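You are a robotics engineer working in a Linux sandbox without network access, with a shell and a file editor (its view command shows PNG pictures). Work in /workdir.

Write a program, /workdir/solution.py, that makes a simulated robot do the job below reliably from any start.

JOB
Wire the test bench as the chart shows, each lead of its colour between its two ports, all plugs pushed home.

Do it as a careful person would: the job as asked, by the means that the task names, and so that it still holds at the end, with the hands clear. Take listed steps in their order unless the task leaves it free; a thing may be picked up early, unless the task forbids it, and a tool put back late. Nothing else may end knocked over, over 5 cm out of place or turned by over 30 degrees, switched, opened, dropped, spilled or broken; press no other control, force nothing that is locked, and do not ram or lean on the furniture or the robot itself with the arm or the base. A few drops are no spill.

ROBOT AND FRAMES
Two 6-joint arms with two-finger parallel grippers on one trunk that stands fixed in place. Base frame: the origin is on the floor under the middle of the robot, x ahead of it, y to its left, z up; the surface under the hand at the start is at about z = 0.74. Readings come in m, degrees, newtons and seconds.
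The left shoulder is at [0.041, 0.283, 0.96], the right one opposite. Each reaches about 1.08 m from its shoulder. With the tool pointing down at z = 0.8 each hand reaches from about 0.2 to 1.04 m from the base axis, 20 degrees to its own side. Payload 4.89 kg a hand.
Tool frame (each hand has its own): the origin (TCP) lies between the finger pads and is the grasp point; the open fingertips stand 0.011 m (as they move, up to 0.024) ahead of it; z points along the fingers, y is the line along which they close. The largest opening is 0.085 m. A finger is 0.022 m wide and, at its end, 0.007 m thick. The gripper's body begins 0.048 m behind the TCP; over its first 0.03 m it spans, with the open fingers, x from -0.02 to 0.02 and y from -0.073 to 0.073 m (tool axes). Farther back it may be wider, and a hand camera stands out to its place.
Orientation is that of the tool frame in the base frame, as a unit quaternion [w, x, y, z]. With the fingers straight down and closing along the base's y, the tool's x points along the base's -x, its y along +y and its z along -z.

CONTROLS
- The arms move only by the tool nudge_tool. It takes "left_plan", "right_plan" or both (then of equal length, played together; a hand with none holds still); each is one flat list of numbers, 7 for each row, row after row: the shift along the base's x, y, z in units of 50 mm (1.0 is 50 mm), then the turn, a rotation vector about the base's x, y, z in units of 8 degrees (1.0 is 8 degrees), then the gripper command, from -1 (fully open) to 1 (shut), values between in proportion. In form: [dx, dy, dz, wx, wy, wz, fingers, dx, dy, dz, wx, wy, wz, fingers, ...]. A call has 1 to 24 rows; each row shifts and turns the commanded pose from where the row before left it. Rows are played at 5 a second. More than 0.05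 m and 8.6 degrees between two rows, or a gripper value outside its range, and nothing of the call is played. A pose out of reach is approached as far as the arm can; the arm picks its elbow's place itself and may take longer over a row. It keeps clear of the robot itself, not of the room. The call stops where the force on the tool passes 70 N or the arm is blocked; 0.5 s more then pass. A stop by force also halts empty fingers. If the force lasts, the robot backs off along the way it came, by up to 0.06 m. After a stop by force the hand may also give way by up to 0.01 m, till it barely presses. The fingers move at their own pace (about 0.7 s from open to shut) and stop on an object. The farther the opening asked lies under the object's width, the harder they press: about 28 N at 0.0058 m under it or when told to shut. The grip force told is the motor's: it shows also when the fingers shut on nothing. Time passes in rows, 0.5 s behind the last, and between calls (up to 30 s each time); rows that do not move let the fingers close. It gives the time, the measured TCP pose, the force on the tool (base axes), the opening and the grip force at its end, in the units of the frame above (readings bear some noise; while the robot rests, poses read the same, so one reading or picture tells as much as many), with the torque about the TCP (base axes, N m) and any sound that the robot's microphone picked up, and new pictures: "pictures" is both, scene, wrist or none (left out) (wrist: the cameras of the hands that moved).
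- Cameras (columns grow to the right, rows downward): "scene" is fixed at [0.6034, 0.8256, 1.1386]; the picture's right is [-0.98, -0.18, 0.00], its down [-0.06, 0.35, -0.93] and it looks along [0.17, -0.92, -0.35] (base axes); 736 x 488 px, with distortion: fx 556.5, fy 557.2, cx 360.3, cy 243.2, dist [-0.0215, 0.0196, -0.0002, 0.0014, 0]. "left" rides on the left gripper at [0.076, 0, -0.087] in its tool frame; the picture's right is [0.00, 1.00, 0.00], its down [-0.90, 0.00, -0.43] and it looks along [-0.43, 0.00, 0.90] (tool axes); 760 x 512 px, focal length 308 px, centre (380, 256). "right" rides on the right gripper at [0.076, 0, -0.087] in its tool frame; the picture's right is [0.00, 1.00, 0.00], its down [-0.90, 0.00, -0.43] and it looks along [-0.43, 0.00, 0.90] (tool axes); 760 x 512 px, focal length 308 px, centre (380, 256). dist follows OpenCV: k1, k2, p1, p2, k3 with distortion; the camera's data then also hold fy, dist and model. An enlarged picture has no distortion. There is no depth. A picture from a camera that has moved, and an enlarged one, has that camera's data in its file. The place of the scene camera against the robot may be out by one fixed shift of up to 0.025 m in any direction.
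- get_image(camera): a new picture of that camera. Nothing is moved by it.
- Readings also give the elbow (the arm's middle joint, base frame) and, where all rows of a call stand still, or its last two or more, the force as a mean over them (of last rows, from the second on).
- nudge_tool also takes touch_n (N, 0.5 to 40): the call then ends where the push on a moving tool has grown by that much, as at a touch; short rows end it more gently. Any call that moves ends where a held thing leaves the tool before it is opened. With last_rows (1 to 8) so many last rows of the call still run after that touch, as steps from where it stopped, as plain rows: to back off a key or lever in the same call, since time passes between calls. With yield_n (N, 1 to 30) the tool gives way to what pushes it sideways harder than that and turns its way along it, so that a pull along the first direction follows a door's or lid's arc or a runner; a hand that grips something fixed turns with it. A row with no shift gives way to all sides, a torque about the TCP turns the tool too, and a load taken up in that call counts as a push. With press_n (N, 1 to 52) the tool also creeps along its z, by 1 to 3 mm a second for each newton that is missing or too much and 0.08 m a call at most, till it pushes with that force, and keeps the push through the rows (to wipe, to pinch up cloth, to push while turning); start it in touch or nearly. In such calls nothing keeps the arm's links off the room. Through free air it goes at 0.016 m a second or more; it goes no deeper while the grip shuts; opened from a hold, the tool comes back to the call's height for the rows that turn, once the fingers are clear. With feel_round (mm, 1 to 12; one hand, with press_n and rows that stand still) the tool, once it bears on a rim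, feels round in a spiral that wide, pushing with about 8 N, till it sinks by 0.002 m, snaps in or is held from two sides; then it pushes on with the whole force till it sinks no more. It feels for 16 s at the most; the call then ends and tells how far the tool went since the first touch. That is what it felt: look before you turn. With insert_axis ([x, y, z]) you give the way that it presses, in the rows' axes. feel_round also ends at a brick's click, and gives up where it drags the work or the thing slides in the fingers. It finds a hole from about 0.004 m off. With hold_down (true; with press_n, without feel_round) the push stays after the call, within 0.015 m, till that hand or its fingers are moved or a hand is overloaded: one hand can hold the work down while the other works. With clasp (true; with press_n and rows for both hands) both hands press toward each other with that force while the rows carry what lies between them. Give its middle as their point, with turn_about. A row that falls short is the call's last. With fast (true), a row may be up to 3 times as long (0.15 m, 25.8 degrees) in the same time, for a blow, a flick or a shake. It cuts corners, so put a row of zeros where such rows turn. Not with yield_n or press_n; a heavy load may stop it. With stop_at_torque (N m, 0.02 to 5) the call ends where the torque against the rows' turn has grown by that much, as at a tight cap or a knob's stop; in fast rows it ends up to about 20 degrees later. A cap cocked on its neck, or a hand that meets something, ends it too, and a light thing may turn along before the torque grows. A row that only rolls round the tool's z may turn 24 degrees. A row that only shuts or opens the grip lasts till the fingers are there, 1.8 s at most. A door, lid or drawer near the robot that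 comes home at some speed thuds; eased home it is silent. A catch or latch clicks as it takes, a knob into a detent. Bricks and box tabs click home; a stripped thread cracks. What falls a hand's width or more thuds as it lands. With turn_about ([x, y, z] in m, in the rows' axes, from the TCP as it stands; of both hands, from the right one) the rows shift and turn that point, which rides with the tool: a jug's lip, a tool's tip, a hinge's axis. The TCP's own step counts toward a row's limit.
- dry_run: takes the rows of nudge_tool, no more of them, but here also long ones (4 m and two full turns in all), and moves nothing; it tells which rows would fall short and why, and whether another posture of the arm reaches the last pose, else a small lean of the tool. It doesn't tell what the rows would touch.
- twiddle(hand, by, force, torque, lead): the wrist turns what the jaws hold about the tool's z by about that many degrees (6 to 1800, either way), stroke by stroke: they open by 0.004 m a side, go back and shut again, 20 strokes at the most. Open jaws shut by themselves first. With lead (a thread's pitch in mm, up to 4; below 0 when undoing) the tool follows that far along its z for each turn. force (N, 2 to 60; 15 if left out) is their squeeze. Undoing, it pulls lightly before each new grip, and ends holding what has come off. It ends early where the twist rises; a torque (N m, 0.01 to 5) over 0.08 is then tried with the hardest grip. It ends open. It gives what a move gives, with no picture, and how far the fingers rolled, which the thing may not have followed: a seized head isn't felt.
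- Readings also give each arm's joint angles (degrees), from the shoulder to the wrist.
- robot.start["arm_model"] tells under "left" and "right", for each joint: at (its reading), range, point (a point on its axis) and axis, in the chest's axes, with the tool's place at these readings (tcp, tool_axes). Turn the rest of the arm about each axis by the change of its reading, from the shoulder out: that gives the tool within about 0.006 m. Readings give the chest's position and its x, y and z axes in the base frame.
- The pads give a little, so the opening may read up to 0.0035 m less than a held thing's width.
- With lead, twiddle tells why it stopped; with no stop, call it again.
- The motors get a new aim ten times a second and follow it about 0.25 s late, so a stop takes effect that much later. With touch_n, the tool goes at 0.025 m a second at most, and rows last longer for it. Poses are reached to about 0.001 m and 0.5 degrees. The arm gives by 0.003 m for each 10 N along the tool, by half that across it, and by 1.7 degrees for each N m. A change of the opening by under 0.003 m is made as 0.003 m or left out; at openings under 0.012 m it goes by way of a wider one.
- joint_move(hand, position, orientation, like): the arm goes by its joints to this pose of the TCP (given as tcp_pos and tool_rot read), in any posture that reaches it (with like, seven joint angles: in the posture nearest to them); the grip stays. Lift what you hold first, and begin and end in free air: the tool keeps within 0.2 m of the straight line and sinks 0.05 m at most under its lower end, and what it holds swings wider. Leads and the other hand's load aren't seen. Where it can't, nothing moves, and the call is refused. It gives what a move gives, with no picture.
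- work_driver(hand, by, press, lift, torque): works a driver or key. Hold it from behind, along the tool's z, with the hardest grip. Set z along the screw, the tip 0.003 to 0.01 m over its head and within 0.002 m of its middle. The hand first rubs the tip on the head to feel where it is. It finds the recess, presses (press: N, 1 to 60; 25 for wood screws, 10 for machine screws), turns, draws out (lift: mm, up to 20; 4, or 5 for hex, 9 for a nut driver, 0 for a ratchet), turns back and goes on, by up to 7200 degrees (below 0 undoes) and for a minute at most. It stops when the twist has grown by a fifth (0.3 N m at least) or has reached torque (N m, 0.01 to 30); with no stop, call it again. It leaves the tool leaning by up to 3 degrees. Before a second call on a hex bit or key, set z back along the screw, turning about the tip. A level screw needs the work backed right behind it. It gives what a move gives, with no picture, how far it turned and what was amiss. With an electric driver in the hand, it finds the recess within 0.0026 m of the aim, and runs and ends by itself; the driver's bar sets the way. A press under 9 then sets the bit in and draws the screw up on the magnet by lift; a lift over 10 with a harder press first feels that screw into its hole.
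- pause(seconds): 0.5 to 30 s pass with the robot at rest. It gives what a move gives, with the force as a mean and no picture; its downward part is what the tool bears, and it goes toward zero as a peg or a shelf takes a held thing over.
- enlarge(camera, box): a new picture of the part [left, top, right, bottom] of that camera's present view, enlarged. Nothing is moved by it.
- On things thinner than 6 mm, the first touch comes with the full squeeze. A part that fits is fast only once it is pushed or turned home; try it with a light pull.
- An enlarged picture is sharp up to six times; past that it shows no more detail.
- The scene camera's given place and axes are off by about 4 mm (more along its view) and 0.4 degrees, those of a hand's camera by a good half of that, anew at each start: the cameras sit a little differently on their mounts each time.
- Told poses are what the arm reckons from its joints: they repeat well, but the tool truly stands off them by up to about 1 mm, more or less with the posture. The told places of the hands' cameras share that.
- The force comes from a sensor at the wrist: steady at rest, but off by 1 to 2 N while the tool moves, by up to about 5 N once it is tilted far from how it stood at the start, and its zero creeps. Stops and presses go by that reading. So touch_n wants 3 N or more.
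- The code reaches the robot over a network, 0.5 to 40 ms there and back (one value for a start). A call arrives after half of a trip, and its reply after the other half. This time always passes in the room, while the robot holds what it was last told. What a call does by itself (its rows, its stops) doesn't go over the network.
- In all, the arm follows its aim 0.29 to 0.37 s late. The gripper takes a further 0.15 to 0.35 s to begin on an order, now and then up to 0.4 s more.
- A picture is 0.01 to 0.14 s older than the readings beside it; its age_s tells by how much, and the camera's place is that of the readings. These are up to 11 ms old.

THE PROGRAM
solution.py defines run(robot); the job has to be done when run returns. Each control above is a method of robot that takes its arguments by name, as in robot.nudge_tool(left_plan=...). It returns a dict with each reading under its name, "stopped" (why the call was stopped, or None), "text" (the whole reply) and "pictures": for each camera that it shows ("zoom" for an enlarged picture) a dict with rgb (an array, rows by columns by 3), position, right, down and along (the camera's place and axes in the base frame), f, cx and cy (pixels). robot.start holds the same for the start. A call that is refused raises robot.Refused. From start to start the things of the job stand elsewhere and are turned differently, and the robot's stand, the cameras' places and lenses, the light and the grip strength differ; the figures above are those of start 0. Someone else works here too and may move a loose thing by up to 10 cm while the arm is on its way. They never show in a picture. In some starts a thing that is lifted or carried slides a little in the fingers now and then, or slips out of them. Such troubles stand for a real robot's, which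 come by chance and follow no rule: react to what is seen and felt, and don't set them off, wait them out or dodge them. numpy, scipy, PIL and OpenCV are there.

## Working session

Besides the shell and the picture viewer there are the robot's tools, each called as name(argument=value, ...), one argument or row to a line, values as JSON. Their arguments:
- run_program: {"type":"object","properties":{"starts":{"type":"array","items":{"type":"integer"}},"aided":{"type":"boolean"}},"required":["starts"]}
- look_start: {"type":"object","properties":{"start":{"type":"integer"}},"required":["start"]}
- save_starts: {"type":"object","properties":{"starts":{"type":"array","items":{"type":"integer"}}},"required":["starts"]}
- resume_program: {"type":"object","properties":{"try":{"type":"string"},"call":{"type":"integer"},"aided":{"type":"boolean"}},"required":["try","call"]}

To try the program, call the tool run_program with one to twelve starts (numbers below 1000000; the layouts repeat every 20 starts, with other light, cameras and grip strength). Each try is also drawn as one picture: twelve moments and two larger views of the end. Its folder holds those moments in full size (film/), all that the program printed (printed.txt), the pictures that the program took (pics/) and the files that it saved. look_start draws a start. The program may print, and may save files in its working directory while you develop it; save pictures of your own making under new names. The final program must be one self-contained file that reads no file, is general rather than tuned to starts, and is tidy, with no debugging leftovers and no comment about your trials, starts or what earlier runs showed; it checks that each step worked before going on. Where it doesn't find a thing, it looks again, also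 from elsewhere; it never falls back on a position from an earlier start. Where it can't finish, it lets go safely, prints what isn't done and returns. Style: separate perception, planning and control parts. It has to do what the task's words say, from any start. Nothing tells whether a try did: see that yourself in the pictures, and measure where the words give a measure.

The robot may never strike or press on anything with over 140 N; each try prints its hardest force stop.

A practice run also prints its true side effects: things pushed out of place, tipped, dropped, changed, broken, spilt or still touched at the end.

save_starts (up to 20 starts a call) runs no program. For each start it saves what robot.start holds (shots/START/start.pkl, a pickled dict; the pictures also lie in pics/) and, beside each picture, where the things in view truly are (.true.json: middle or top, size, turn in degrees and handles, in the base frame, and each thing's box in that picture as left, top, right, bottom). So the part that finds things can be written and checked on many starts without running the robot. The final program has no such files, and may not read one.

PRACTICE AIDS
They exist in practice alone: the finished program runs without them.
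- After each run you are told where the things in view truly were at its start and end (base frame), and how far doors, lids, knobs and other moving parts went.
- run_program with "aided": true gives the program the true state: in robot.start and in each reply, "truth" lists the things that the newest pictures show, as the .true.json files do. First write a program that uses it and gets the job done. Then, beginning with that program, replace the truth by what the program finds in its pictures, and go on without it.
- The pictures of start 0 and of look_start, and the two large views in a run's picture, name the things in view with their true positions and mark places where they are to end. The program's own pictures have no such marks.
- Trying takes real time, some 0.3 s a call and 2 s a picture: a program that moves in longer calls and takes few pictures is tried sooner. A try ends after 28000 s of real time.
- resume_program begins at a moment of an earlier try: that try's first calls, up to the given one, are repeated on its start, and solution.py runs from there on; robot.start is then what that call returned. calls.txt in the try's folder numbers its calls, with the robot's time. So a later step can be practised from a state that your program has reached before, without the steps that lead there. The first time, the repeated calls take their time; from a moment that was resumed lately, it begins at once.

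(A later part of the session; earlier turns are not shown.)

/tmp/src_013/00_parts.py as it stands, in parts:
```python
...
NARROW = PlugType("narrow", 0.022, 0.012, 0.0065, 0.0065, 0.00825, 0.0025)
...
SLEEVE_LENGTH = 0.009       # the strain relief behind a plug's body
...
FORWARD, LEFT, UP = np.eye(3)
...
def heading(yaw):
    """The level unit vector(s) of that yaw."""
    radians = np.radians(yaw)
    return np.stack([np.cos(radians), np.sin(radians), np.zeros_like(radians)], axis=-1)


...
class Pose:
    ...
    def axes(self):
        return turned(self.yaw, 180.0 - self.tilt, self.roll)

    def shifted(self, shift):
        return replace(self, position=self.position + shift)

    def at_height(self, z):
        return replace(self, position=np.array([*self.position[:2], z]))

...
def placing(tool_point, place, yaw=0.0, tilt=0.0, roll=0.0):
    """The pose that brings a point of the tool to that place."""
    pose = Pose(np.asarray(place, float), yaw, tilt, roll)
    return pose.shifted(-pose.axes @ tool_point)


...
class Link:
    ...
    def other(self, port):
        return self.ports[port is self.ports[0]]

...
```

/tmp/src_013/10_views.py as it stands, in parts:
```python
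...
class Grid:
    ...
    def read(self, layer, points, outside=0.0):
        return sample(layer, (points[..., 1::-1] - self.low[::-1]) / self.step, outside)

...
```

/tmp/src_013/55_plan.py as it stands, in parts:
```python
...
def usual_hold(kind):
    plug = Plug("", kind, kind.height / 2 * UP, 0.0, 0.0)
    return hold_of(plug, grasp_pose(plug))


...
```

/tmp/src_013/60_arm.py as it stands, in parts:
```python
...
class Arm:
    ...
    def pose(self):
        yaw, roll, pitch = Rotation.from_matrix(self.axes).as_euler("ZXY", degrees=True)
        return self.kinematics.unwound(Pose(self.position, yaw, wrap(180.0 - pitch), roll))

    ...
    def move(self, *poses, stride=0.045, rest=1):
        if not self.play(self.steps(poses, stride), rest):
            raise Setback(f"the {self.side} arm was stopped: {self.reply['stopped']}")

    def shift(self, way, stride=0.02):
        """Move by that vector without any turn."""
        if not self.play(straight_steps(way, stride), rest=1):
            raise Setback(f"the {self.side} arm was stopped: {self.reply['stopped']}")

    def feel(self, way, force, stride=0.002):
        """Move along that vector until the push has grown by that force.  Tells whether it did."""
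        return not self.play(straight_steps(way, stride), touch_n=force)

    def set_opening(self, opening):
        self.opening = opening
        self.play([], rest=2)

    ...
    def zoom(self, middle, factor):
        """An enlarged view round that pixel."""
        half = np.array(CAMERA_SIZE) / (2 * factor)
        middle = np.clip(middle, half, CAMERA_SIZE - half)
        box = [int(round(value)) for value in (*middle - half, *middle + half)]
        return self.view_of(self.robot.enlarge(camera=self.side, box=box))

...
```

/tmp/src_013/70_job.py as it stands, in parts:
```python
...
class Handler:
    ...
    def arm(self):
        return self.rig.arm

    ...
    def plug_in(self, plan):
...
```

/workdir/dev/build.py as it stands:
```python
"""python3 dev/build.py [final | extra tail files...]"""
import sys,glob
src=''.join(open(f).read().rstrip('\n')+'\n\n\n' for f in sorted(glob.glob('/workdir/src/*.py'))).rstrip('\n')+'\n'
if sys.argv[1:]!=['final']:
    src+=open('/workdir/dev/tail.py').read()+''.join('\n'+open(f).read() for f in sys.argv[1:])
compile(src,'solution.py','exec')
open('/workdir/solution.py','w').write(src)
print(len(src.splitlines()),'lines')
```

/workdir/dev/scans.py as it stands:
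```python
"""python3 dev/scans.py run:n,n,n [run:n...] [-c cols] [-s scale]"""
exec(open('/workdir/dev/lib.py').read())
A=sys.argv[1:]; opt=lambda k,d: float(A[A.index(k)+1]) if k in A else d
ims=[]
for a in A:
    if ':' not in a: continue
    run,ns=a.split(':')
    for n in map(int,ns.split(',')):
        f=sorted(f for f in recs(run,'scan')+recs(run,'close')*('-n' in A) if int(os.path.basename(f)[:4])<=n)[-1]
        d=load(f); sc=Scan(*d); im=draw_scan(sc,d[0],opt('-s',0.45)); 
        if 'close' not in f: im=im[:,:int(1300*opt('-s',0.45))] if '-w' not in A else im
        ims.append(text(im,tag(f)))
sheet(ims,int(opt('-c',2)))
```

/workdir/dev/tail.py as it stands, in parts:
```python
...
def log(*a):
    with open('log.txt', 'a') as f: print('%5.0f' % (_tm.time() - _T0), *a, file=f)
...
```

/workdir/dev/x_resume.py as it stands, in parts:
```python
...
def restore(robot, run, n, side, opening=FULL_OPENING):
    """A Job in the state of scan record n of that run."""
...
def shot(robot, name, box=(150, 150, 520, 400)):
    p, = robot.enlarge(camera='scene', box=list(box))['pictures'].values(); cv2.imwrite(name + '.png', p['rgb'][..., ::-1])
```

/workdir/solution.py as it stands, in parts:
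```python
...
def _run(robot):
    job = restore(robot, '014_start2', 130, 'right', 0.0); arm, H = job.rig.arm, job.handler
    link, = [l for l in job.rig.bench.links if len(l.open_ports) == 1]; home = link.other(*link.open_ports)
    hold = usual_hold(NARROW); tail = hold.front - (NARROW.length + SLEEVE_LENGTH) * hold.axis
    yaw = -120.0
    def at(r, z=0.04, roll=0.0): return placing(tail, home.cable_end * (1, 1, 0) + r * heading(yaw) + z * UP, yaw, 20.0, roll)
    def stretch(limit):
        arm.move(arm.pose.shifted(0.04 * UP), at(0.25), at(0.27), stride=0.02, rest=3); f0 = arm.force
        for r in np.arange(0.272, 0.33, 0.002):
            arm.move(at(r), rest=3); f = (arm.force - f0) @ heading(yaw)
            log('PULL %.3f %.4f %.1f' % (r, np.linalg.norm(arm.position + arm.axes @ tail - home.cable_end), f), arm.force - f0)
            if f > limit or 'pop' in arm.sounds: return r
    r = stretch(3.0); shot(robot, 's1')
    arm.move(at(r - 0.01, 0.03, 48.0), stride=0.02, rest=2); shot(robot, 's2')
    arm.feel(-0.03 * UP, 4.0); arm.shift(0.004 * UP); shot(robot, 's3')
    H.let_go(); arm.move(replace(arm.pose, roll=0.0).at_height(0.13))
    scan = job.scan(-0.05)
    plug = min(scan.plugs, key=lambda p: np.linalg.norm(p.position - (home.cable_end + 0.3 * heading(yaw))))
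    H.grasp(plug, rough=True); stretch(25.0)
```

```bash
cd /workdir; cut -c1-150 runs/015_start2/log.txt | grep -v '^  File\|^    ' | tail -22; grep PULL runs/015_start2/log.txt | tail -8; python3 dev/scans.py 015_start2:100 -s 0.7; python3 -c "
import cv2,numpy as np
a=[cv2.imread('/workdir/runs/015_start2/s%d.png'%i) for i in (1,2,3)]+[cv2.imread('/tmp/a.png')]
a=[cv2.resize(x,(640,420)) for x in a]; cv2.imwrite('/tmp/a.png',np.vstack([np.hstack(a[:2]),np.hstack(a[2:])]))"
```

```text
  930 PULL 0.316 0.3174 0.7 [-0.1951 -0.7014 -0.3   ]
  935    mv r t585 7 [ 0.6982 -0.2104  0.0463] -119.8 19.9 47.9 F [ 0.2 -2.2  0.1] gap 0.0068  
  941    mv r t588 16 [ 0.6986 -0.2103  0.0244] -119.9 19.8 47.9 F [ 0.7 -1.9  1.1] gap 0.0072 {'touch_n': 4.0} stopped in row 15 (right hand): the fo
  942    mv r t589 1 [ 0.6983 -0.2104  0.0283] -119.8 19.9 47.9 F [ 0.1 -1.4 -1. ] gap 0.0072  
  945    mv r t591 0 [ 0.6983 -0.2104  0.0284] -119.8 19.9 47.9 F [ 0.3 -1.4 -0.7] gap 0.0148  
  946    mv r t592 3 [ 0.6724 -0.172   0.0655] -119.8 19.9 47.9 F [ 0.4 -2.7 -0.2] gap 0.0148  
  948    mv r t594 7 [ 0.6727 -0.1718  0.1308] -119.9 19.8 -0.0 F [ 0.3 -0.4  0.5] gap 0.0148  
  951    mv r t600 19 [ 0.7201 -0.0514  0.3208] -0.2 6.1 0.4 F [-0.1 -1.1 -0.4] gap 0.0848  
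  953 REC 2 scan whiN(0.662,-0.114,-102|0.97|0.00) whiW(0.737,0.213,77|0.91|0.00) whiW(0.645,0.336,99|0.91|0.00) whiN(0.871,0.053,53|0.82|0.00) whiW(0
  957    mv r t606 18 [ 0.7085 -0.2605  0.1273] -100.5 20.4 -0.3 F [-0.3 -0.7  1.2] gap 0.02  
  958 REC 6 scan whiN(0.714,-0.233,-102|0.63|0.00)
  959    mv r t609 5 [ 0.716  -0.2221  0.0395] -102.2 19.9 -0.2 F [-0.3 -0.5  1.5] gap 0.02  
  961    mv r t611 10 [ 0.7162 -0.2223  0.0267] -102.2 19.8 -0.1 F [-0.2 -0.3  2.4] gap 0.02 {'touch_n': 4.0} stopped in row 9 (right hand): the force
  961    mv r t612 1 [ 0.7162 -0.2221  0.0275] -102.2 19.8 -0.1 F [-0.8 -0.6  1.5] gap 0.02  
  961 << touch_down True level -0.3 felt [-0.3]
  964    mv r t614 0 [ 0.7162 -0.2221  0.0275] -102.2 19.8 -0.1 F [-0.8 -0.6  1.6] gap 0.0072  
  966    mv r t615 0 [ 0.7162 -0.2221  0.0275] -102.2 19.8 -0.1 F [-0.7 -0.5  1.2] gap 0.0148  
  967    mv r t617 3 [ 0.7204 -0.2028  0.0838] -102.2 19.8 -0.1 F [-0.3 -0.7  0.2] gap 0.0148  
  967 !! SETBACK the fingers did not get a proper hold
  967 Traceback (most recent call last):
<run_path>.Setback: the fingers did not get a proper hold

  912 PULL 0.302 0.3019 -2.0 [ 1.2896  1.509  -0.1   ]
  914 PULL 0.304 0.3036 -2.0 [ 1.1889  1.6083 -0.2   ]
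  916 PULL 0.306 0.3060 -2.9 [ 1.5833  2.411  -1.1   ]
  919 PULL 0.308 0.3083 -2.9 [ 1.1812  2.7083 -0.4   ]
  921 PULL 0.310 0.3093 -3.1 [ 1.1798  2.9083 -0.2   ]
  924 PULL 0.312 0.3127 -3.3 [ 1.4798  2.9103 -0.3   ]
  926 PULL 0.314 0.3132 -3.1 [ 1.0798  2.9076 -0.5   ]
  930 PULL 0.316 0.3174 0.7 [-0.1951 -0.7014 -0.3   ]
```

View /tmp/a.png

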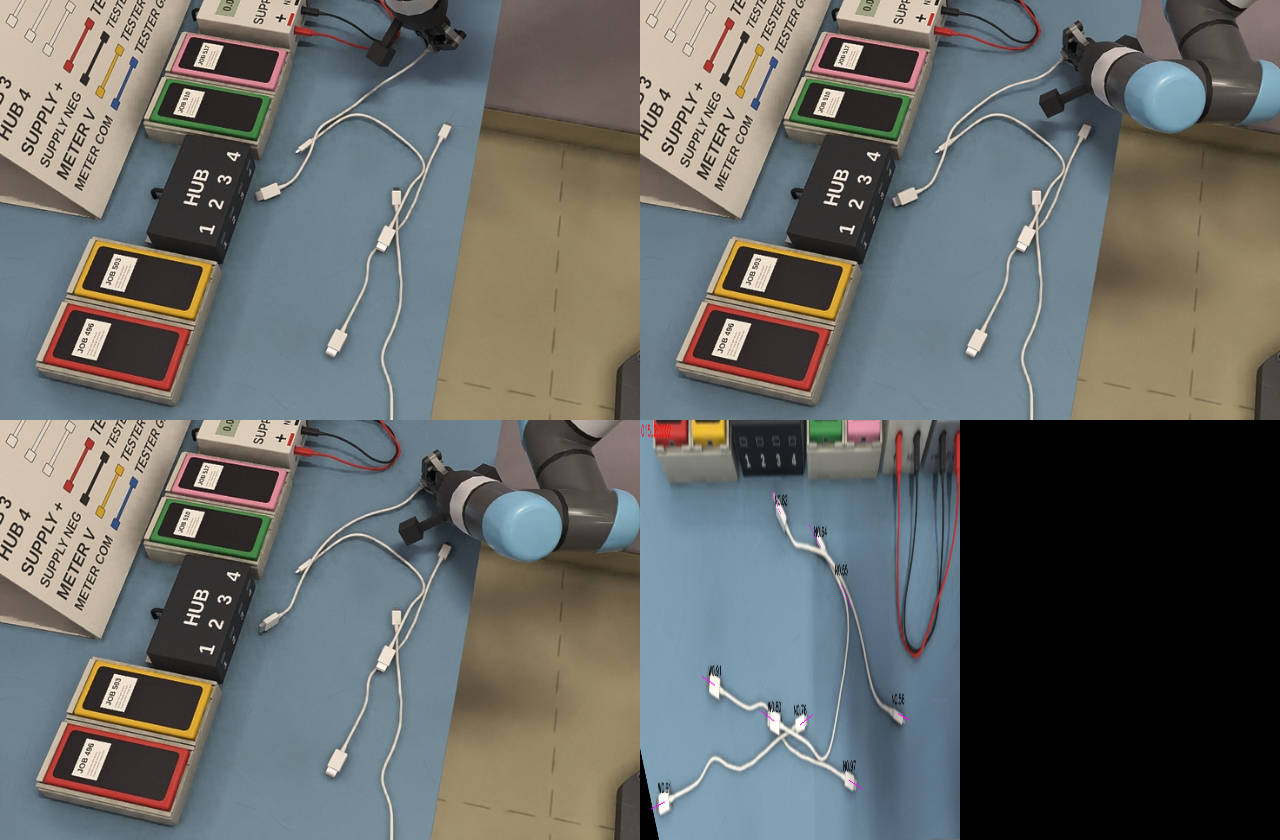

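```bash
cd /workdir; grep PULL runs/015_start2/log.txt | awk '{printf "%s:%s ", $3,$5}'; cat > /tmp/e1.py <<'E'
def _run(robot):
    job = restore(robot, '014_start2', 130, 'right', 0.0); arm, H = job.rig.arm, job.handler
    link, = [l for l in job.rig.bench.links if len(l.open_ports) == 1]; home = link.other(*link.open_ports)
    hold = usual_hold(NARROW); tail = hold.front - (NARROW.length + SLEEVE_LENGTH) * hold.axis
    yaw = -120.0; k = [0]
    def pic():
        k[0] += 1; cv2.imwrite('h%d.png' % k[0], arm.zoom((380, 270), 2.5).rgb[..., ::-1])
    def at(r, z=0.04, roll=0.0): return placing(tail, home.cable_end * (1, 1, 0) + r * heading(yaw) + z * UP, yaw, 20.0, roll)
    pic()
    arm.move(arm.pose.shifted(0.04 * UP), at(0.25), at(0.27), stride=0.02, rest=3); f0 = arm.force
    for r in np.arange(0.288, 0.31, 0.002):
        arm.move(at(r), rest=3); f = -(arm.force - f0) @ heading(yaw)
        log('PULL %.3f %.4f %.1f' % (r, np.linalg.norm(arm.position + arm.axes @ tail - home.cable_end), f), arm.force - f0)
        if f > 1.5 or 'pop' in arm.sounds: break
    shot(robot, 's1'); pic()
    arm.move(at(r - 0.004, 0.03, 52.0), stride=0.02, rest=2); pic()
    arm.feel(-0.03 * UP, 4.0); arm.shift(0.005 * UP); pic()
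    arm.set_opening(0.016); pic()
    arm.shift(-0.008 * arm.axes[:, 2]); pic()
    arm.shift(-0.012 * arm.axes[:, 2]); pic()
    arm.shift(-0.03 * arm.axes[:, 2]); pic()
    arm.move(replace(arm.pose, roll=0.0).at_height(0.13))
    scan = job.scan(-0.05)
E
python3 dev/build.py dev/x_resume.py /tmp/e1.py
```

```text
0.272:-0.3 0.274:0.3 0.276:-0.1 0.278:-0.6 0.280:0.1 0.282:-0.3 0.284:-0.4 0.286:0.2 0.288:0.5 0.290:-0.3 0.292:0.0 0.294:-0.7 0.296:-0.5 0.298:-1.3 0.300:-0.9 0.302:-2.0 0.304:-2.0 0.306:-2.9 0.308:-2.9 0.310:-3.1 0.312:-3.3 0.314:-3.1 0.316:0.7 2117 lines
```

resume_program(
  try="014_start2",
  call=286,
)

```text
start 2: the program ran to its end; ended at 586 s after 34 calls; force stops 0; side effects: none; picture: runs/016_start2/film.png
truly, at the start (base frame, m): white charging lead middle [0.68, 0.163, 0.743]; wide plug middle [0.651, 0.327, 0.744], turned 10.0 degrees; narrow plug middle [0.709, 0.001, 0.744], turned -170.0 degrees; white charging lead middle [0.702, 0.043, 0.742]; wide plug middle [0.74, 0.205, 0.744], turned -13.0 degrees; narrow plug middle [0.664, -0.117, 0.743], turned 167.0 degrees; white charging lead middle [0.796, 0.174, 0.743]; wide plug middle [0.814, 0.34, 0.744], turned -6.0 degrees; narrow plug middle [0.78, 0.01, 0.744], turned 174.0 degrees; white charging lead middle [0.772, 0.062, 0.743]; wide plug middle [0.766, 0.225, 0.745], turned 13.0 degrees; narrow plug middle [0.747, -0.1, 0.743], turned 170.0 degrees; red test lead middle [0.672, -0.361, 0.743]; red test plug middle [0.68, -0.193, 0.744], turned -3.0 degrees; red test plug middle [0.665, -0.528, 0.744], turned 177.0 degrees; black test lead middle [0.72, -0.329, 0.743]
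truly, at the end (base frame, m): white charging lead middle [0.679, 0.163, 0.743]; wide plug middle [0.651, 0.327, 0.744], turned 10.0 degrees; narrow plug middle [0.708, 0.001, 0.744], turned -168.0 degrees; white charging lead middle [0.702, 0.043, 0.742]; wide plug middle [0.74, 0.205, 0.744], turned -13.0 degrees; narrow plug middle [0.664, -0.117, 0.743], turned 167.0 degrees; white charging lead middle [0.792, -0.077, 0.758]; wide plug middle [0.891, 0.043, 0.78], turned -77.0 degrees; narrow plug middle [0.738, -0.223, 0.75], turned 161.0 degrees; white charging lead middle [0.738, -0.064, 0.746]; wide plug middle [0.71, 0.059, 0.748], turned 169.0 degrees; narrow plug middle [0.844, -0.049, 0.747], turned 158.0 degrees; red test lead middle [0.809, -0.284, 0.762]; red test plug middle [0.894, -0.225, 0.78], turned -90.0 degrees; red test plug middle [0.894, -0.356, 0.78], turned -91.0 degrees; black test lead middle [0.809, -0.291, 0.761]
[ WARN:0@3.812] global loadsave.cpp:1063 imwrite_ Unsupported depth image for selected encoder is fallbacked to CV_8U.
-1 setbacks; []
```

```bash
cd /workdir; grep PULL runs/016_start2/log.txt | awk '{printf "%s:%s ", $3,$5}'; grep -c pop runs/016_start2/log.txt; python3 dev/scans.py 016_start2:100 -s 0.7; python3 -c "
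import cv2,numpy as np
a=[cv2.imread('/workdir/runs/016_start2/h%d.png'%i) for i in range(1,9)]+[cv2.imread('/tmp/a.png')]
a=[cv2.resize(x,(560,380)) for x in a]; cv2.imwrite('/tmp/a.png',np.vstack([np.hstack(a[k:k+3]) for k in (0,3,6)]))"
```

```text
0.288:-0.3 0.290:-0.5 0.292:-0.3 0.294:0.4 0.296:0.2 0.298:0.8 0.300:1.0 0.302:0.7 0.304:1.1 0.306:1.4 0.308:1.2 0.310:3.6 0
```

View /tmp/a.png

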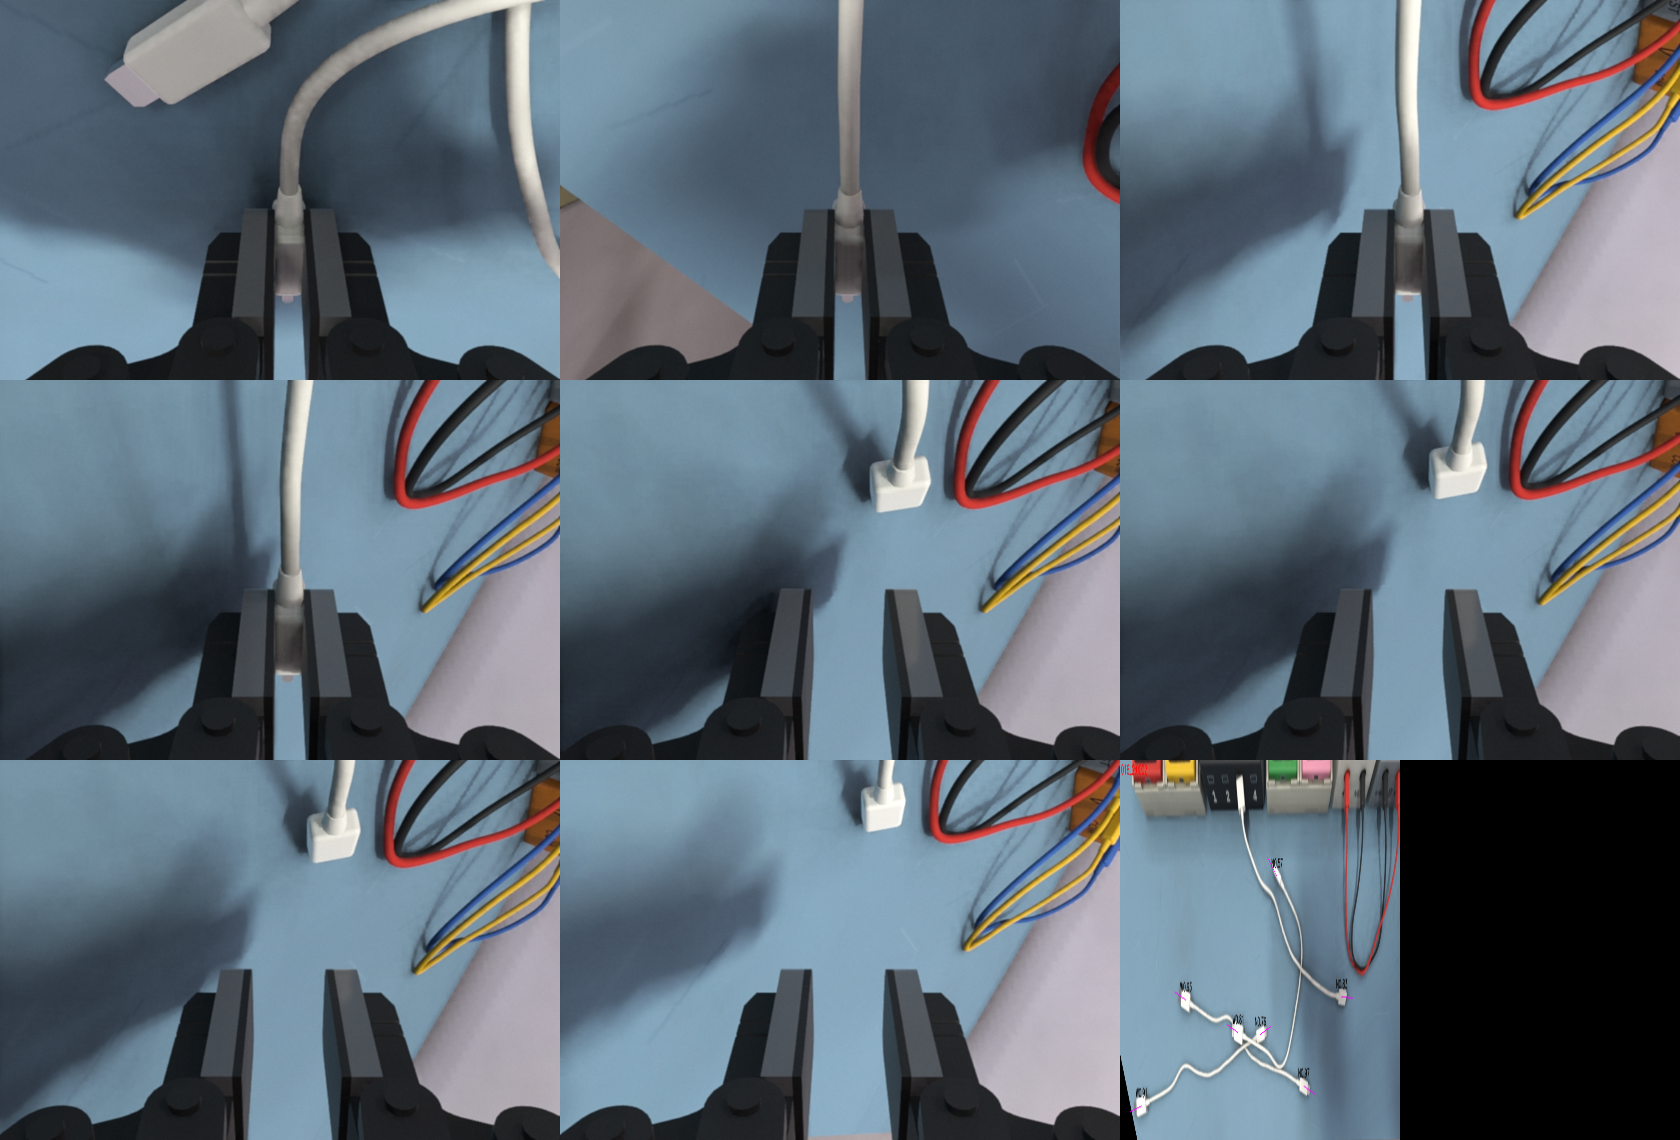

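```bash
cd /workdir
cat > /tmp/t.py <<'E'
import re,glob
for f in sorted(glob.glob('/workdir/runs/01[34]_*/log.txt')):
    L=open(f).read().splitlines(); out=[]
    for i,l in enumerate(L):
        if '>> plug_in' in l and 'landing [' in l:
            hang=[m for m in (re.search(r'mv (.) t\d+ (\d+) \[ *(\S+) +(\S+) +(\S+) *\] \S+ \S+ (\S+) .*gap 0\.0[01]',x) for x in L[i:i+12]) if m and float(m[5])>0.3]
            land=next((x for x in L[i+1:] if 'LAND' in x or '>> plug_in' in x),'')
            m=re.search(r'err \[ *(\S+) +(\S+)\] yaw (\S+) score (\S+)',land)
            if hang and ('hub' in l or not m): out.append('%s%s z%.3f r%.0f %s'%(hang[0][1],'H' if 'hub' in l else 'T',float(hang[0][5]),float(hang[0][6]),'(%s%s y%s)'%m.groups()[:3] if m else 'none'))
    print(f.split('/')[-2],' | '.join(out[:5]))
E
python3 /tmp/t.py; grep -h -B4 -A1 'SETBACK the lead slipped' runs/012_start1/log.txt | cut -c1-200; grep -h measure_hold runs/01[134]_*/log.txt | sed -E 's/.*front \[ *(\S+) +(\S+) +(\S+) *\] tilt (\S+) prot (\S+) share (\S+).*/\4 \5 \6/' | python3 -c "
import sys,numpy as np
a=np.loadtxt(sys.stdin); print(len(a)); print(np.percentile(a,[0,1,3,10,50,90,97,99,100],axis=0).T.round(2))"
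```

```text
013_start0 lH z0.370 r0 (-15.-25. y-27) | lH z0.371 r-18 (13.-8. y23) | lH z0.370 r0 (-6.-8. y-20) | lH z0.371 r-18 (4.3. y23)
013_start1 lH z0.370 r-18 (59.1. y45) | lH z0.371 r0 (-22.-28. y-27) | rH z0.370 r-0 (1.4. y22) | lH z0.372 r0 (-6.-7. y-20)
013_start14 lH z0.371 r-18 (7.11. y30) | lH z0.369 r0 (-5.-6. y-22) | lH z0.371 r-18 (11.0. y25) | lH z0.370 r0 (-16.-17. y-21)
013_start8 lH z0.370 r-18 (3.53. y56) | rH z0.371 r0 (12.-0. y24) | lH z0.370 r-0 (-19.-21. y-22) | lH z0.370 r-0 (-8.-6. y-19)
014_start11 lH z0.371 r-18 (13.-4. y26) | lH z0.371 r-0 (-14.-24. y-28) | lH z0.371 r-18 (8.7. y28) | lH z0.370 r-0 (-5.-9. y-21)
014_start13 lH z0.371 r-0 (-5.-13. y-22) | lH z0.371 r-18 (13.-6. y24) | lH z0.371 r-18 (18.-1. y29) | lH z0.370 r-0 (39.-17. y-54)
014_start17 lH z0.356 r-18 (59.-16. y45) | rH z0.371 r-0 (-18.12. y16) | lH z0.370 r0 (-4.-13. y-25) | rH z0.340 r18 (62.12. y-48)
014_start18 lH z0.370 r0 (-35.-48. y-27) | rH z0.371 r0 (-5.10. y29) | lH z0.371 r-0 (-12.-21. y-28) | rH z0.371 r-0 (-0.19. y30)
014_start2 lH z0.340 r-18 none | lH z0.371 r-18 (11.38. y77) | rH z0.371 r0 (82.147. y175) | rH z0.371 r-0 (-27.54. y64) | lH z0.371 r-18 (9.14. y55)
014_start3 lH z0.371 r-18 (18.-14. y19) | lH z0.371 r-0 (-4.-8. y-22) | lH z0.371 r-0 (-5.-5. y-20) | lH z0.370 r-18 (11.-2. y25)
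014_start5 lH z0.372 r0 (-0.-3. y-15) | lH z0.371 r-18 (13.14. y34) | lH z0.371 r-18 (20.19. y33) | lH z0.371 r-0 (44.-3. y-50)
014_start9 rT z0.371 r0 none | lH z0.370 r-18 (9.1. y27) | lH z0.371 r-18 (-5.32. y37) | lH z0.370 r-0 (-8.-9. y-21) | lH z0.371 r0 (-0.-1. y-22)
 2827    mv l t2134 10 [0.8632 0.083  0.124 ] 0.1 21.5 -0.0 F [-0.3 -0.6 -1.1] gap 0.0237  
 2828    mv l t2136 5 [0.8853 0.0843 0.0684] 0.1 21.6 -0.0 F [ 0.2 -0.7 -0.9] gap 0.0237  
 2829    mv l t2137 0 [0.885  0.0839 0.0685] 0.1 21.6 -0.1 F [-0.8 -2.2 -0.9] gap 0.0159  
 2836    mv l t2142 21 [0.8453 0.0843 0.0687] 0.1 21.7 -0.1 F [ 0.6 -1.3 -1.4] gap 0.0159   heard: pop
 2841 !! SETBACK the lead slipped out of the fingers
 2841 SAY Setback: the lead slipped out of the fingers.
265
[[13.   16.83 17.83 19.7  21.1  22.9  27.81 29.99 32.7 ]
 [ 0.3   0.83  1.49  2.3   3.2   4.1   4.5   5.1   5.9 ]
 [ 0.3   0.54  0.62  0.69  0.77  0.82  0.84  0.85  0.86]]
```

```bash
cd /workdir; cat src/40_held.py; sed -n 40,70p src/50_reach.py; grep -A12 '1444 >> plug_in' runs/014_start2/log.txt | cut -c1-140 | tail -6;  grep -n -B8 'SETBACK the plug did not stay' runs/014_start9/log.txt | cut -c1-170
```

```text
# ======================================================================================
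# Perception: a plug in the fingers
# ======================================================================================

def plug_solids(kind, gap):
    """Points on the tip, the body and the sleeve of a plug that is held with that gap."""
    ball = unit(np.array([way for way in itertools.product(range(-2, 3), repeat=3) if any(way)]))
    corners = np.array(list(itertools.product((-0.5, 0.5), repeat=3)))

    def block(middle, size, radius):
        inner = middle * FORWARD + corners * (np.array(size) - 2 * radius)
        return (inner[:, None] + radius * ball).reshape(-1, 3)

    on_its_side = abs(gap - kind.height) < abs(gap - kind.width)
    section = (kind.height, kind.width) if on_its_side else (kind.width, kind.height)
    rounding = kind.tip_width / 2 if kind is TEST else 0.0007
    sleeve = np.concatenate([radius * ball * (0, 1, 1) - behind * FORWARD for radius, behind in
                             ((0.0028, kind.length), (0.0021, kind.length + SLEEVE_LENGTH))])
    return [block(0.0, (2 * kind.tip_length, kind.tip_width, kind.tip_height), rounding),
            block(-kind.length / 2, (kind.length, *section), EDGE_RADIUS), sleeve]


def edge_field(image, faint):
    """For each pixel the way in which the image rises, as a vector of length one at a strong edge."""
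    slopes = np.dstack(np.gradient(smooth(image, 1.5)))
    return slopes / np.sqrt((slopes ** 2).sum(-1, keepdims=True) + faint ** 2)


def measure_hold(view, tcp, tool_axes, hold, gap):
    """How a plug sits in the fingers, from its outline against the table, and the share found of that.

    The plug may have slid along the pads, and swivelled about the place where they press it.
    """
    def drawn(solids):
        sketch = np.zeros(view.rgb.shape[:2], np.uint8)
        for solid in solids:
            pixels = np.round(16 * view.project(tcp + solid @ tool_axes.T)).astype(np.int32)
            cv2.fillConvexPoly(sketch, cv2.convexHull(pixels), 1, shift=4)
        return sketch[:, 250:-250]

    def swivelled(points, pitch):
        pivot = -PIVOT_SETBACK * FORWARD
        level = pivot + (points - pivot) @ turned(0.0, pitch).T
        return hold.front + level @ turned(0.0, hold.tilt - 180.0).T

    clear = 1 - drawn(np.array(list(itertools.product(
        (-PAD_HALF_WIDTH - 0.0004, PAD_HALF_WIDTH), side * (gap / 2 + np.array([-0.0011, PAD_THICKNESS])),
        (TIP_REACH - 0.001, TIP_REACH - 0.037)))) for side in (-1, 1))[..., None]
    down, across = 70, 8
    logs = np.log(view.rgb[:, 250:-250] + 20.0)
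    edges = np.dstack([edge_field(logs @ CONTRASTS[colour], 0.015) for colour in (hold.colour, "metal")])
    edges = np.pad(clear * edges, ((down, down), (across, across), (0, 0)))
    tip, *solids = plug_solids(hold.kind, gap)
    matches = []
    for pitch in np.arange(-30.0, 30.5, 1.0):
        body = drawn(swivelled(solid, pitch) for solid in solids)
        outline = np.dstack(np.gradient(smooth(body | drawn([swivelled(tip, pitch)]), 1.0)))
        on_body = cv2.dilate(body, np.ones((7, 7)))[..., None]
        scores = cv2.matchTemplate(edges, np.dstack([outline * on_body, outline * (1 - on_body)]), cv2.TM_CCORR)
        row, column = np.unravel_index(scores.argmax(), scores.shape)
        length = np.linalg.norm(outline * np.roll(clear, (down - row, across - column), axis=(0, 1)), axis=-1).sum()
        matches.append((scores.max() - 0.3 * length, scores.max() / length, pitch, row, column))
    _, share, pitch, row, column = max(matches)
    front = view.beside(tcp + tool_axes @ swivelled(np.zeros(3), pitch), np.array([column - across, row - down]))
    return replace(hold, front=(front - tcp) @ tool_axes, tilt=hold.tilt + pitch), float(share)
            miss = np.concatenate([pose.position - tcp,
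                                   0.3 * Rotation.from_matrix(goal @ tool_axes.T).as_rotvec()])
            if np.linalg.norm(miss) < 0.001:
                angles[-1] = self.limits[-1].mean() + wrap(angles[-1] - self.limits[-1].mean())
                return points, bool(np.all((self.limits[:, 0] < angles) & (angles < self.limits[:, 1])))
            slopes = np.hstack([np.cross(axes, tcp - points), 0.3 * axes])
            step = np.degrees(slopes @ np.linalg.solve(slopes.T @ slopes + 1e-4 * np.eye(6), miss))
            angles += step * min(1.0, 30.0 / np.abs(step).max())
        return points, False

    def unwound(self, pose):
        """The same pose with its yaw counted from the arm's own heading, as the wrist turns."""
        points = self.solve(pose)[0]
        own = yaw_of(points[3] - points[0])
        return replace(pose, yaw=own + wrap(pose.yaw - own))

    def allows(self, pose, bench):
        """Whether the arm reaches that pose and stays off the wall."""
        points, reached = self.solve(pose)
        corners = pose.position + HAND_CORNERS @ pose.axes.T
        return (reached and points[2:, 1].min() - LINK_RADIUS > bench.right
                and corners[:, 1].min() - 0.01 > bench.right)

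    def allows_path(self, poses, bench):
        poses = [self.unwound(pose) for pose in poses]
        return all(self.allows(first.toward(last, share), bench)
                   for first, last in zip(poses, poses[1:]) for share in (0.25, 0.5, 0.75, 1.0))


 1457 << touch_down True level -0.1 felt [0.]
 1459    mv l t975 0 [0.7206 0.0919 0.0277] 92.8 19.7 0.1 F [ 0.7 -0.6  0.4] gap 0.016  
 1482    mv l t984 36 [0.7399 0.1901 0.3715] -76.0 20.2 0.1 F [-0.6 -1.3 -1.5] gap 0.016  
 1495    mv l t992 27 [0.7829 0.0173 0.0632] 0.1 19.9 0.1 F [ 0.  -0.2  0.8] gap 0.016  
 1498 REC 236 measure_hold front [-11.8284  -0.1087  30.626 ] tilt 22.7 prot 3.2 share 0.44 2.8s
 1503    mv l t996 2 [0.7685 0.0328 0.0633] 0.1 19.9 0.1 F [ 0.3 -0.3  0.3] gap 0.016  
104-  260    mv r t187 1 [ 0.866  -0.5158  0.0588] 0.1 21.3 -19.9 F [-3.6  2.1 -1.5] gap 0.0101  
105-  262    mv r t188 1 [ 0.8663 -0.5154  0.059 ] -0.2 20.7 -20.1 F [-19.6   3.1   0.7] gap 0.0101  
106-  271    mv r t193 23 [ 0.8859 -0.5156  0.0576] 0.1 19.3 -20.1 F [-6.2  2.6  0.3] gap 0.0101 {'touch_n': 21.0} stopped in row 22 (right hand): the force on the tool c
107-  273    mv r t194 1 [ 0.8848 -0.516   0.0566] -0.1 19.4 -20.1 F [-0.9  2.7 -0.9] gap 0.0101  
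108-  273 PUSH right test False from [-9.5 -0.2 -0.1] to [ 8.4 -1.1 -3.3] port [ 0.9115 -0.5234  0.037 ] tilt 21 prot 2.8
109-  277    mv r t196 0 [ 0.8848 -0.516   0.0567] -0.1 19.4 -20.1 F [-0.8  2.7 -0.7] gap 0.0148  
110-  279    mv r t197 1 [ 0.8815 -0.5157  0.0548] -0.1 19.4 -20.1 F [-0.4  2.3 -0.5] gap 0.0148  
111-  281    mv r t198 0 [ 0.8815 -0.5157  0.0548] -0.1 19.4 -20.1 F [-0.3  2.3 -0.6] gap 0.0  
112:  281 !! SETBACK the plug did not stay in its port
```

```bash
cd /workdir; sed -n 88,104p runs/014_start9/log.txt | cut -c1-135;  sed -n 112,135p runs/014_start9/log.txt | grep -v ' mv ' | cut -c1-170; echo; grep -n -B2 -A7 -m1 'PUSH right test False' runs/014_start3/log.txt | cut -c1-135; grep -h -E 'PUSH|AGAIN' runs/01[34]_*/log.txt | sed -E 's/.*(PUSH|AGAIN) (\S+) (\S+) (\S+) from .* to \[ *(\S+) +(\S+) +(\S+) *\].*/\1 \3 \4 \5/' | python3 -c "
import sys,collections,numpy as np
d=collections.defaultdict(list)
for l in sys.stdin: *k,v=l.split(); d[' '.join(k)].append(float(v))
for k,v in sorted(d.items()): print(k,len(v),np.percentile(v,[0,10,50,90,100]).round(1))"
```

```text
  205    mv r t159 40 [ 0.8087 -0.2815  0.371 ] -97.4 19.7 0.1 F [-0.5  1.7  0.3] gap 0.0101  
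  217    mv r t167 32 [ 0.7803 -0.516   0.0616] -0.2 20.3 -20.0 F [-1.6  2.4 -1.5] gap 0.0101  
  220 REC 38 measure_hold front [-11.1411  -0.0857  30.2121] tilt 21.3 prot 2.3 share 0.69 2.6s
  224 REC 40 locate_port (array([ 0.9057, -0.5225,  0.04  ]), 0.9510609821778093) 0.1s
  227    mv r t172 5 [ 0.8507 -0.5142  0.0614] 0.3 21.2 -20.2 F [-1.   2.8 -1.1] gap 0.0101  
  228 REC 42 locate_port (array([ 0.9053, -0.5223,  0.04  ]), 0.9336861981998396) 0.1s
  229    mv r t173 1 [ 0.8606 -0.5135  0.0632] 0.3 21.2 -20.2 F [-0.8  2.5 -1. ] gap 0.0101  
  232    mv r t174 1 [ 0.8653 -0.5148  0.0619] 0.3 21.1 -20.2 F [-1.7  2.4 -1.6] gap 0.0101  
  237    mv r t177 23 [ 0.8772 -0.514   0.063 ] 0.2 20.5 -20.0 F [-0.8  2.3 -0.9] gap 0.0101 {'touch_n': 21.0} stopped in row 15 (right
  237 PUSH right test False from [-4.7 -0.7 -0.8] to [ 7.  -0.  -0.1] port [ 0.9053 -0.5223  0.04  ] tilt 21 prot 2.3
  242    mv r t179 6 [ 0.8504 -0.5148  0.0621] 0.0 21.4 -20.3 F [-0.7  3.2 -0.9] gap 0.0101  
  244    mv r t181 4 [ 0.7863 -0.5145  0.0602] 0.3 21.0 -19.9 F [-0.1  2.2 -1. ] gap 0.0101  
  248 REC 46 measure_hold front [-11.9529  -0.1077  29.6026] tilt 21.3 prot 2.8 share 0.71 3.0s
  252 REC 48 locate_port (array([ 0.9152, -0.5235,  0.037 ]), 0.9466667408904861) 0.1s
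  256    mv r t186 5 [ 0.8588 -0.5159  0.0582] 0.1 21.4 -19.7 F [-1.   1.8 -1.5] gap 0.0101  
  257 REC 50 locate_port (array([ 0.9115, -0.5234,  0.037 ]), 0.9400021463157926) 0.1s
  260    mv r t187 1 [ 0.866  -0.5158  0.0588] 0.1 21.3 -19.9 F [-3.6  2.1 -1.5] gap 0.0101  
  281 !! SETBACK the plug did not stay in its port
  281 SAY Setback: the plug did not stay in its port.
  281 >> make_safe 
  289 REC 54 scan redT(0.683,-0.454,-87|0.90|0.00) redT(0.665,-0.126,93|0.87|0.00) bluT(0.876,-0.532,-6|0.90|0.00) bluT(0.787,-0.273,71|0.87|0.00) whiN(0.831,-0.057,-95|0
  290 PLAN Plugging [2, 2, 2] 0.5s
  290 >> plug_in right blue test (0.787,-0.273,71) -> the right blue socket roll -20 landing [ 0.8154 -0.2385  0.    ]
  296 REC 58 scan bluT(0.787,-0.271,71|0.93|0.00)
  301 << touch_down True level 0.7 felt [0.7]
  347 REC 60 measure_hold front [-11.7275   0.2905  29.7948] tilt 22.1 prot 2.7 share 0.72 2.9s
  351 REC 62 locate_port (array([ 0.9053, -0.5221,  0.04  ]), 0.9486691122014353) 0.1s
  357 REC 64 locate_port (array([ 0.9051, -0.5223,  0.04  ]), 0.9329408749637639) 0.1s

40-  109    mv r t81 1 [ 0.8608 -0.516   0.0599] -0.1 22.1 -19.8 F [-1.   0.  -1.2] gap 0.01  
41-  115    mv r t84 23 [ 0.8756 -0.5165  0.0607] -0.2 21.2 -19.9 F [-1.6 -0.5 -1.5] gap 0.01 {'touch_n': 21.0} stopped in row 17 (righ
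42:  115 PUSH right test False from [-5.3  0.1 -0.7] to [ 9.2 -0.6 -0.4] port [ 0.9026 -0.5241  0.04  ] tilt 22 prot 3.2
43-  119    mv r t86 0 [ 0.8754 -0.5166  0.0606] 0.0 22.0 -20.0 F [-1.2 -0.1 -1.4] gap 0.0147  
44-  120    mv r t87 1 [ 0.8727 -0.5166  0.0586] 0.0 22.0 -20.0 F [-0.9  0.3 -1.2] gap 0.0147  
45-  121    mv r t88 0 [ 0.8727 -0.5169  0.0588] -0.1 22.0 -20.1 F [-1.  -1.  -0.5] gap 0.01  
46-  125    mv r t91 12 [ 0.8779 -0.5168  0.059 ] -0.4 21.7 -20.0 F [-5.  -1.2  1. ] gap 0.01 {'touch_n': 21.0} stopped in row 11 (righ
47-  127    mv r t92 1 [ 0.8777 -0.5169  0.0587] -0.3 22.2 -20.2 F [ 0.2 -2.6  1. ] gap 0.01  
48-  127 AGAIN right test True from [-5.3  0.1 -0.7] to [11.6 -1.  -1.8] port [ 0.9026 -0.5241  0.04  ] tilt 22 prot 3.2
49-  128    mv r t94 0 [ 0.8777 -0.5169  0.0587] -0.3 22.3 -20.2 F [-1.2  0.4 -1.1] gap 0.018  
AGAIN narrow False 46 [4.6 5.2 6.4 7.8 9.5]
AGAIN test False 96 [ 9.2 11.  12.  12.8 14.3]
AGAIN test True 3 [ 9.1  9.5 10.9 11.5 11.6]
AGAIN wide False 51 [ 5.4  6.5  7.9  8.8 10.5]
PUSH narrow True 46 [ 6.9  7.4  8.2  9.5 10.7]
PUSH test False 6 [ 0.8  3.9  8.8 11.  11.1]
PUSH test True 96 [12.5 13.3 14.  14.9 16.2]
PUSH wide True 51 [ 7.7  8.5  9.9 10.9 12.8]
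```

```bash
cd /workdir; cat > /tmp/t.py <<'E'
import re,glob,numpy as np
def plugs(l): return [(m[1],np.array([float(m[2]),float(m[3])]),float(m[4]),float(m[5])) for m in re.finditer(r'(\w\w\w[WNT])\(([-\d.]+),([-\d.]+),([-\d]+)\|([\d.]+)',l)]
for f in sorted(glob.glob('/workdir/runs/01[34]_*/log.txt')):
    if 'start2/' in f: continue
    L=open(f).read().splitlines(); out=[]
    S=[(i,plugs(l)) for i,l in enumerate(L) if 'scan' in l and 'REC' in l and ('PLAN' in ' '.join(L[i+1:i+7]) or 'LAND' in ' '.join(L[i+1:i+3])) and ' mv ' not in L[i+1]]
    for (i,a),(j,b) in zip(S,S[1:]):
        act=[x for x in L[i:j] if re.search(r'>> (plug_in.*landing \[|clear)',x) and 'RESET' not in x]
        if not act: continue
        col=re.search(r'(left|right) (\w+)',act[0])[2][:3]
        moved=[p for p in a if p[3]>0.6 and (p[0][:3]=='whi')==(col=='whi') and not any(q[0]==p[0] and np.linalg.norm(q[1]-p[1])<0.02 for q in b)]
        out.append('%s%s%d'%(col[0], '*' if 'clear' in act[0] else '',len(moved)-2))
    print(f.split('/')[-2],' '.join(out))
E
python3 /tmp/t.py; n(){ grep -E 'REC [0-9]+ scan|>> plug_in.*hub' runs/$1/log.txt | awk '/REC/{p=$3;next}{printf "%s,",p}' | sed 's/,$//'; }; python3 dev/scans.py 014_start13:$(n 014_start13) 014_start5:$(n 014_start5) 014_start17:$(n 014_start17) 014_start18:$(n 014_start18) 013_start8:$(n 013_start8) -c 4 -s 0.36
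```

```text
013_start0 b0 y0 b0 r0 w*1 w*0 w0 w0 w1 w0
013_start1 b0 y0 r0 b0 w*-2 w*0 w0 w0 w0 w0
013_start14 y0 b0 b0 r0 w*0 w*0 w0 w1 w0 w0
013_start8 y*0 b0 b0 r0 y0 w*0 w1 w0 w0 w0
014_start11 y1 b0 b0 r0 w*2 w0 w0 w1 w0
014_start13 b*0 b0 r0 y0 b0 w*0 w*0 w0 w0 w0 w0
014_start17 y0 b0 b0 r0 w1 w0 w1 w0
014_start18 b0 y0 b0 r0 w*0 w1 w0 w0 w0
014_start3 b0 y0 b0 r0 w*0 w3 w0 w0 w0
014_start5 b0 y0 r0 b0 w*0 w2 w1 w0 w0
014_start9 y0 b0 b-1 r0 b0 w*0 w1 w0 w0 w0
```

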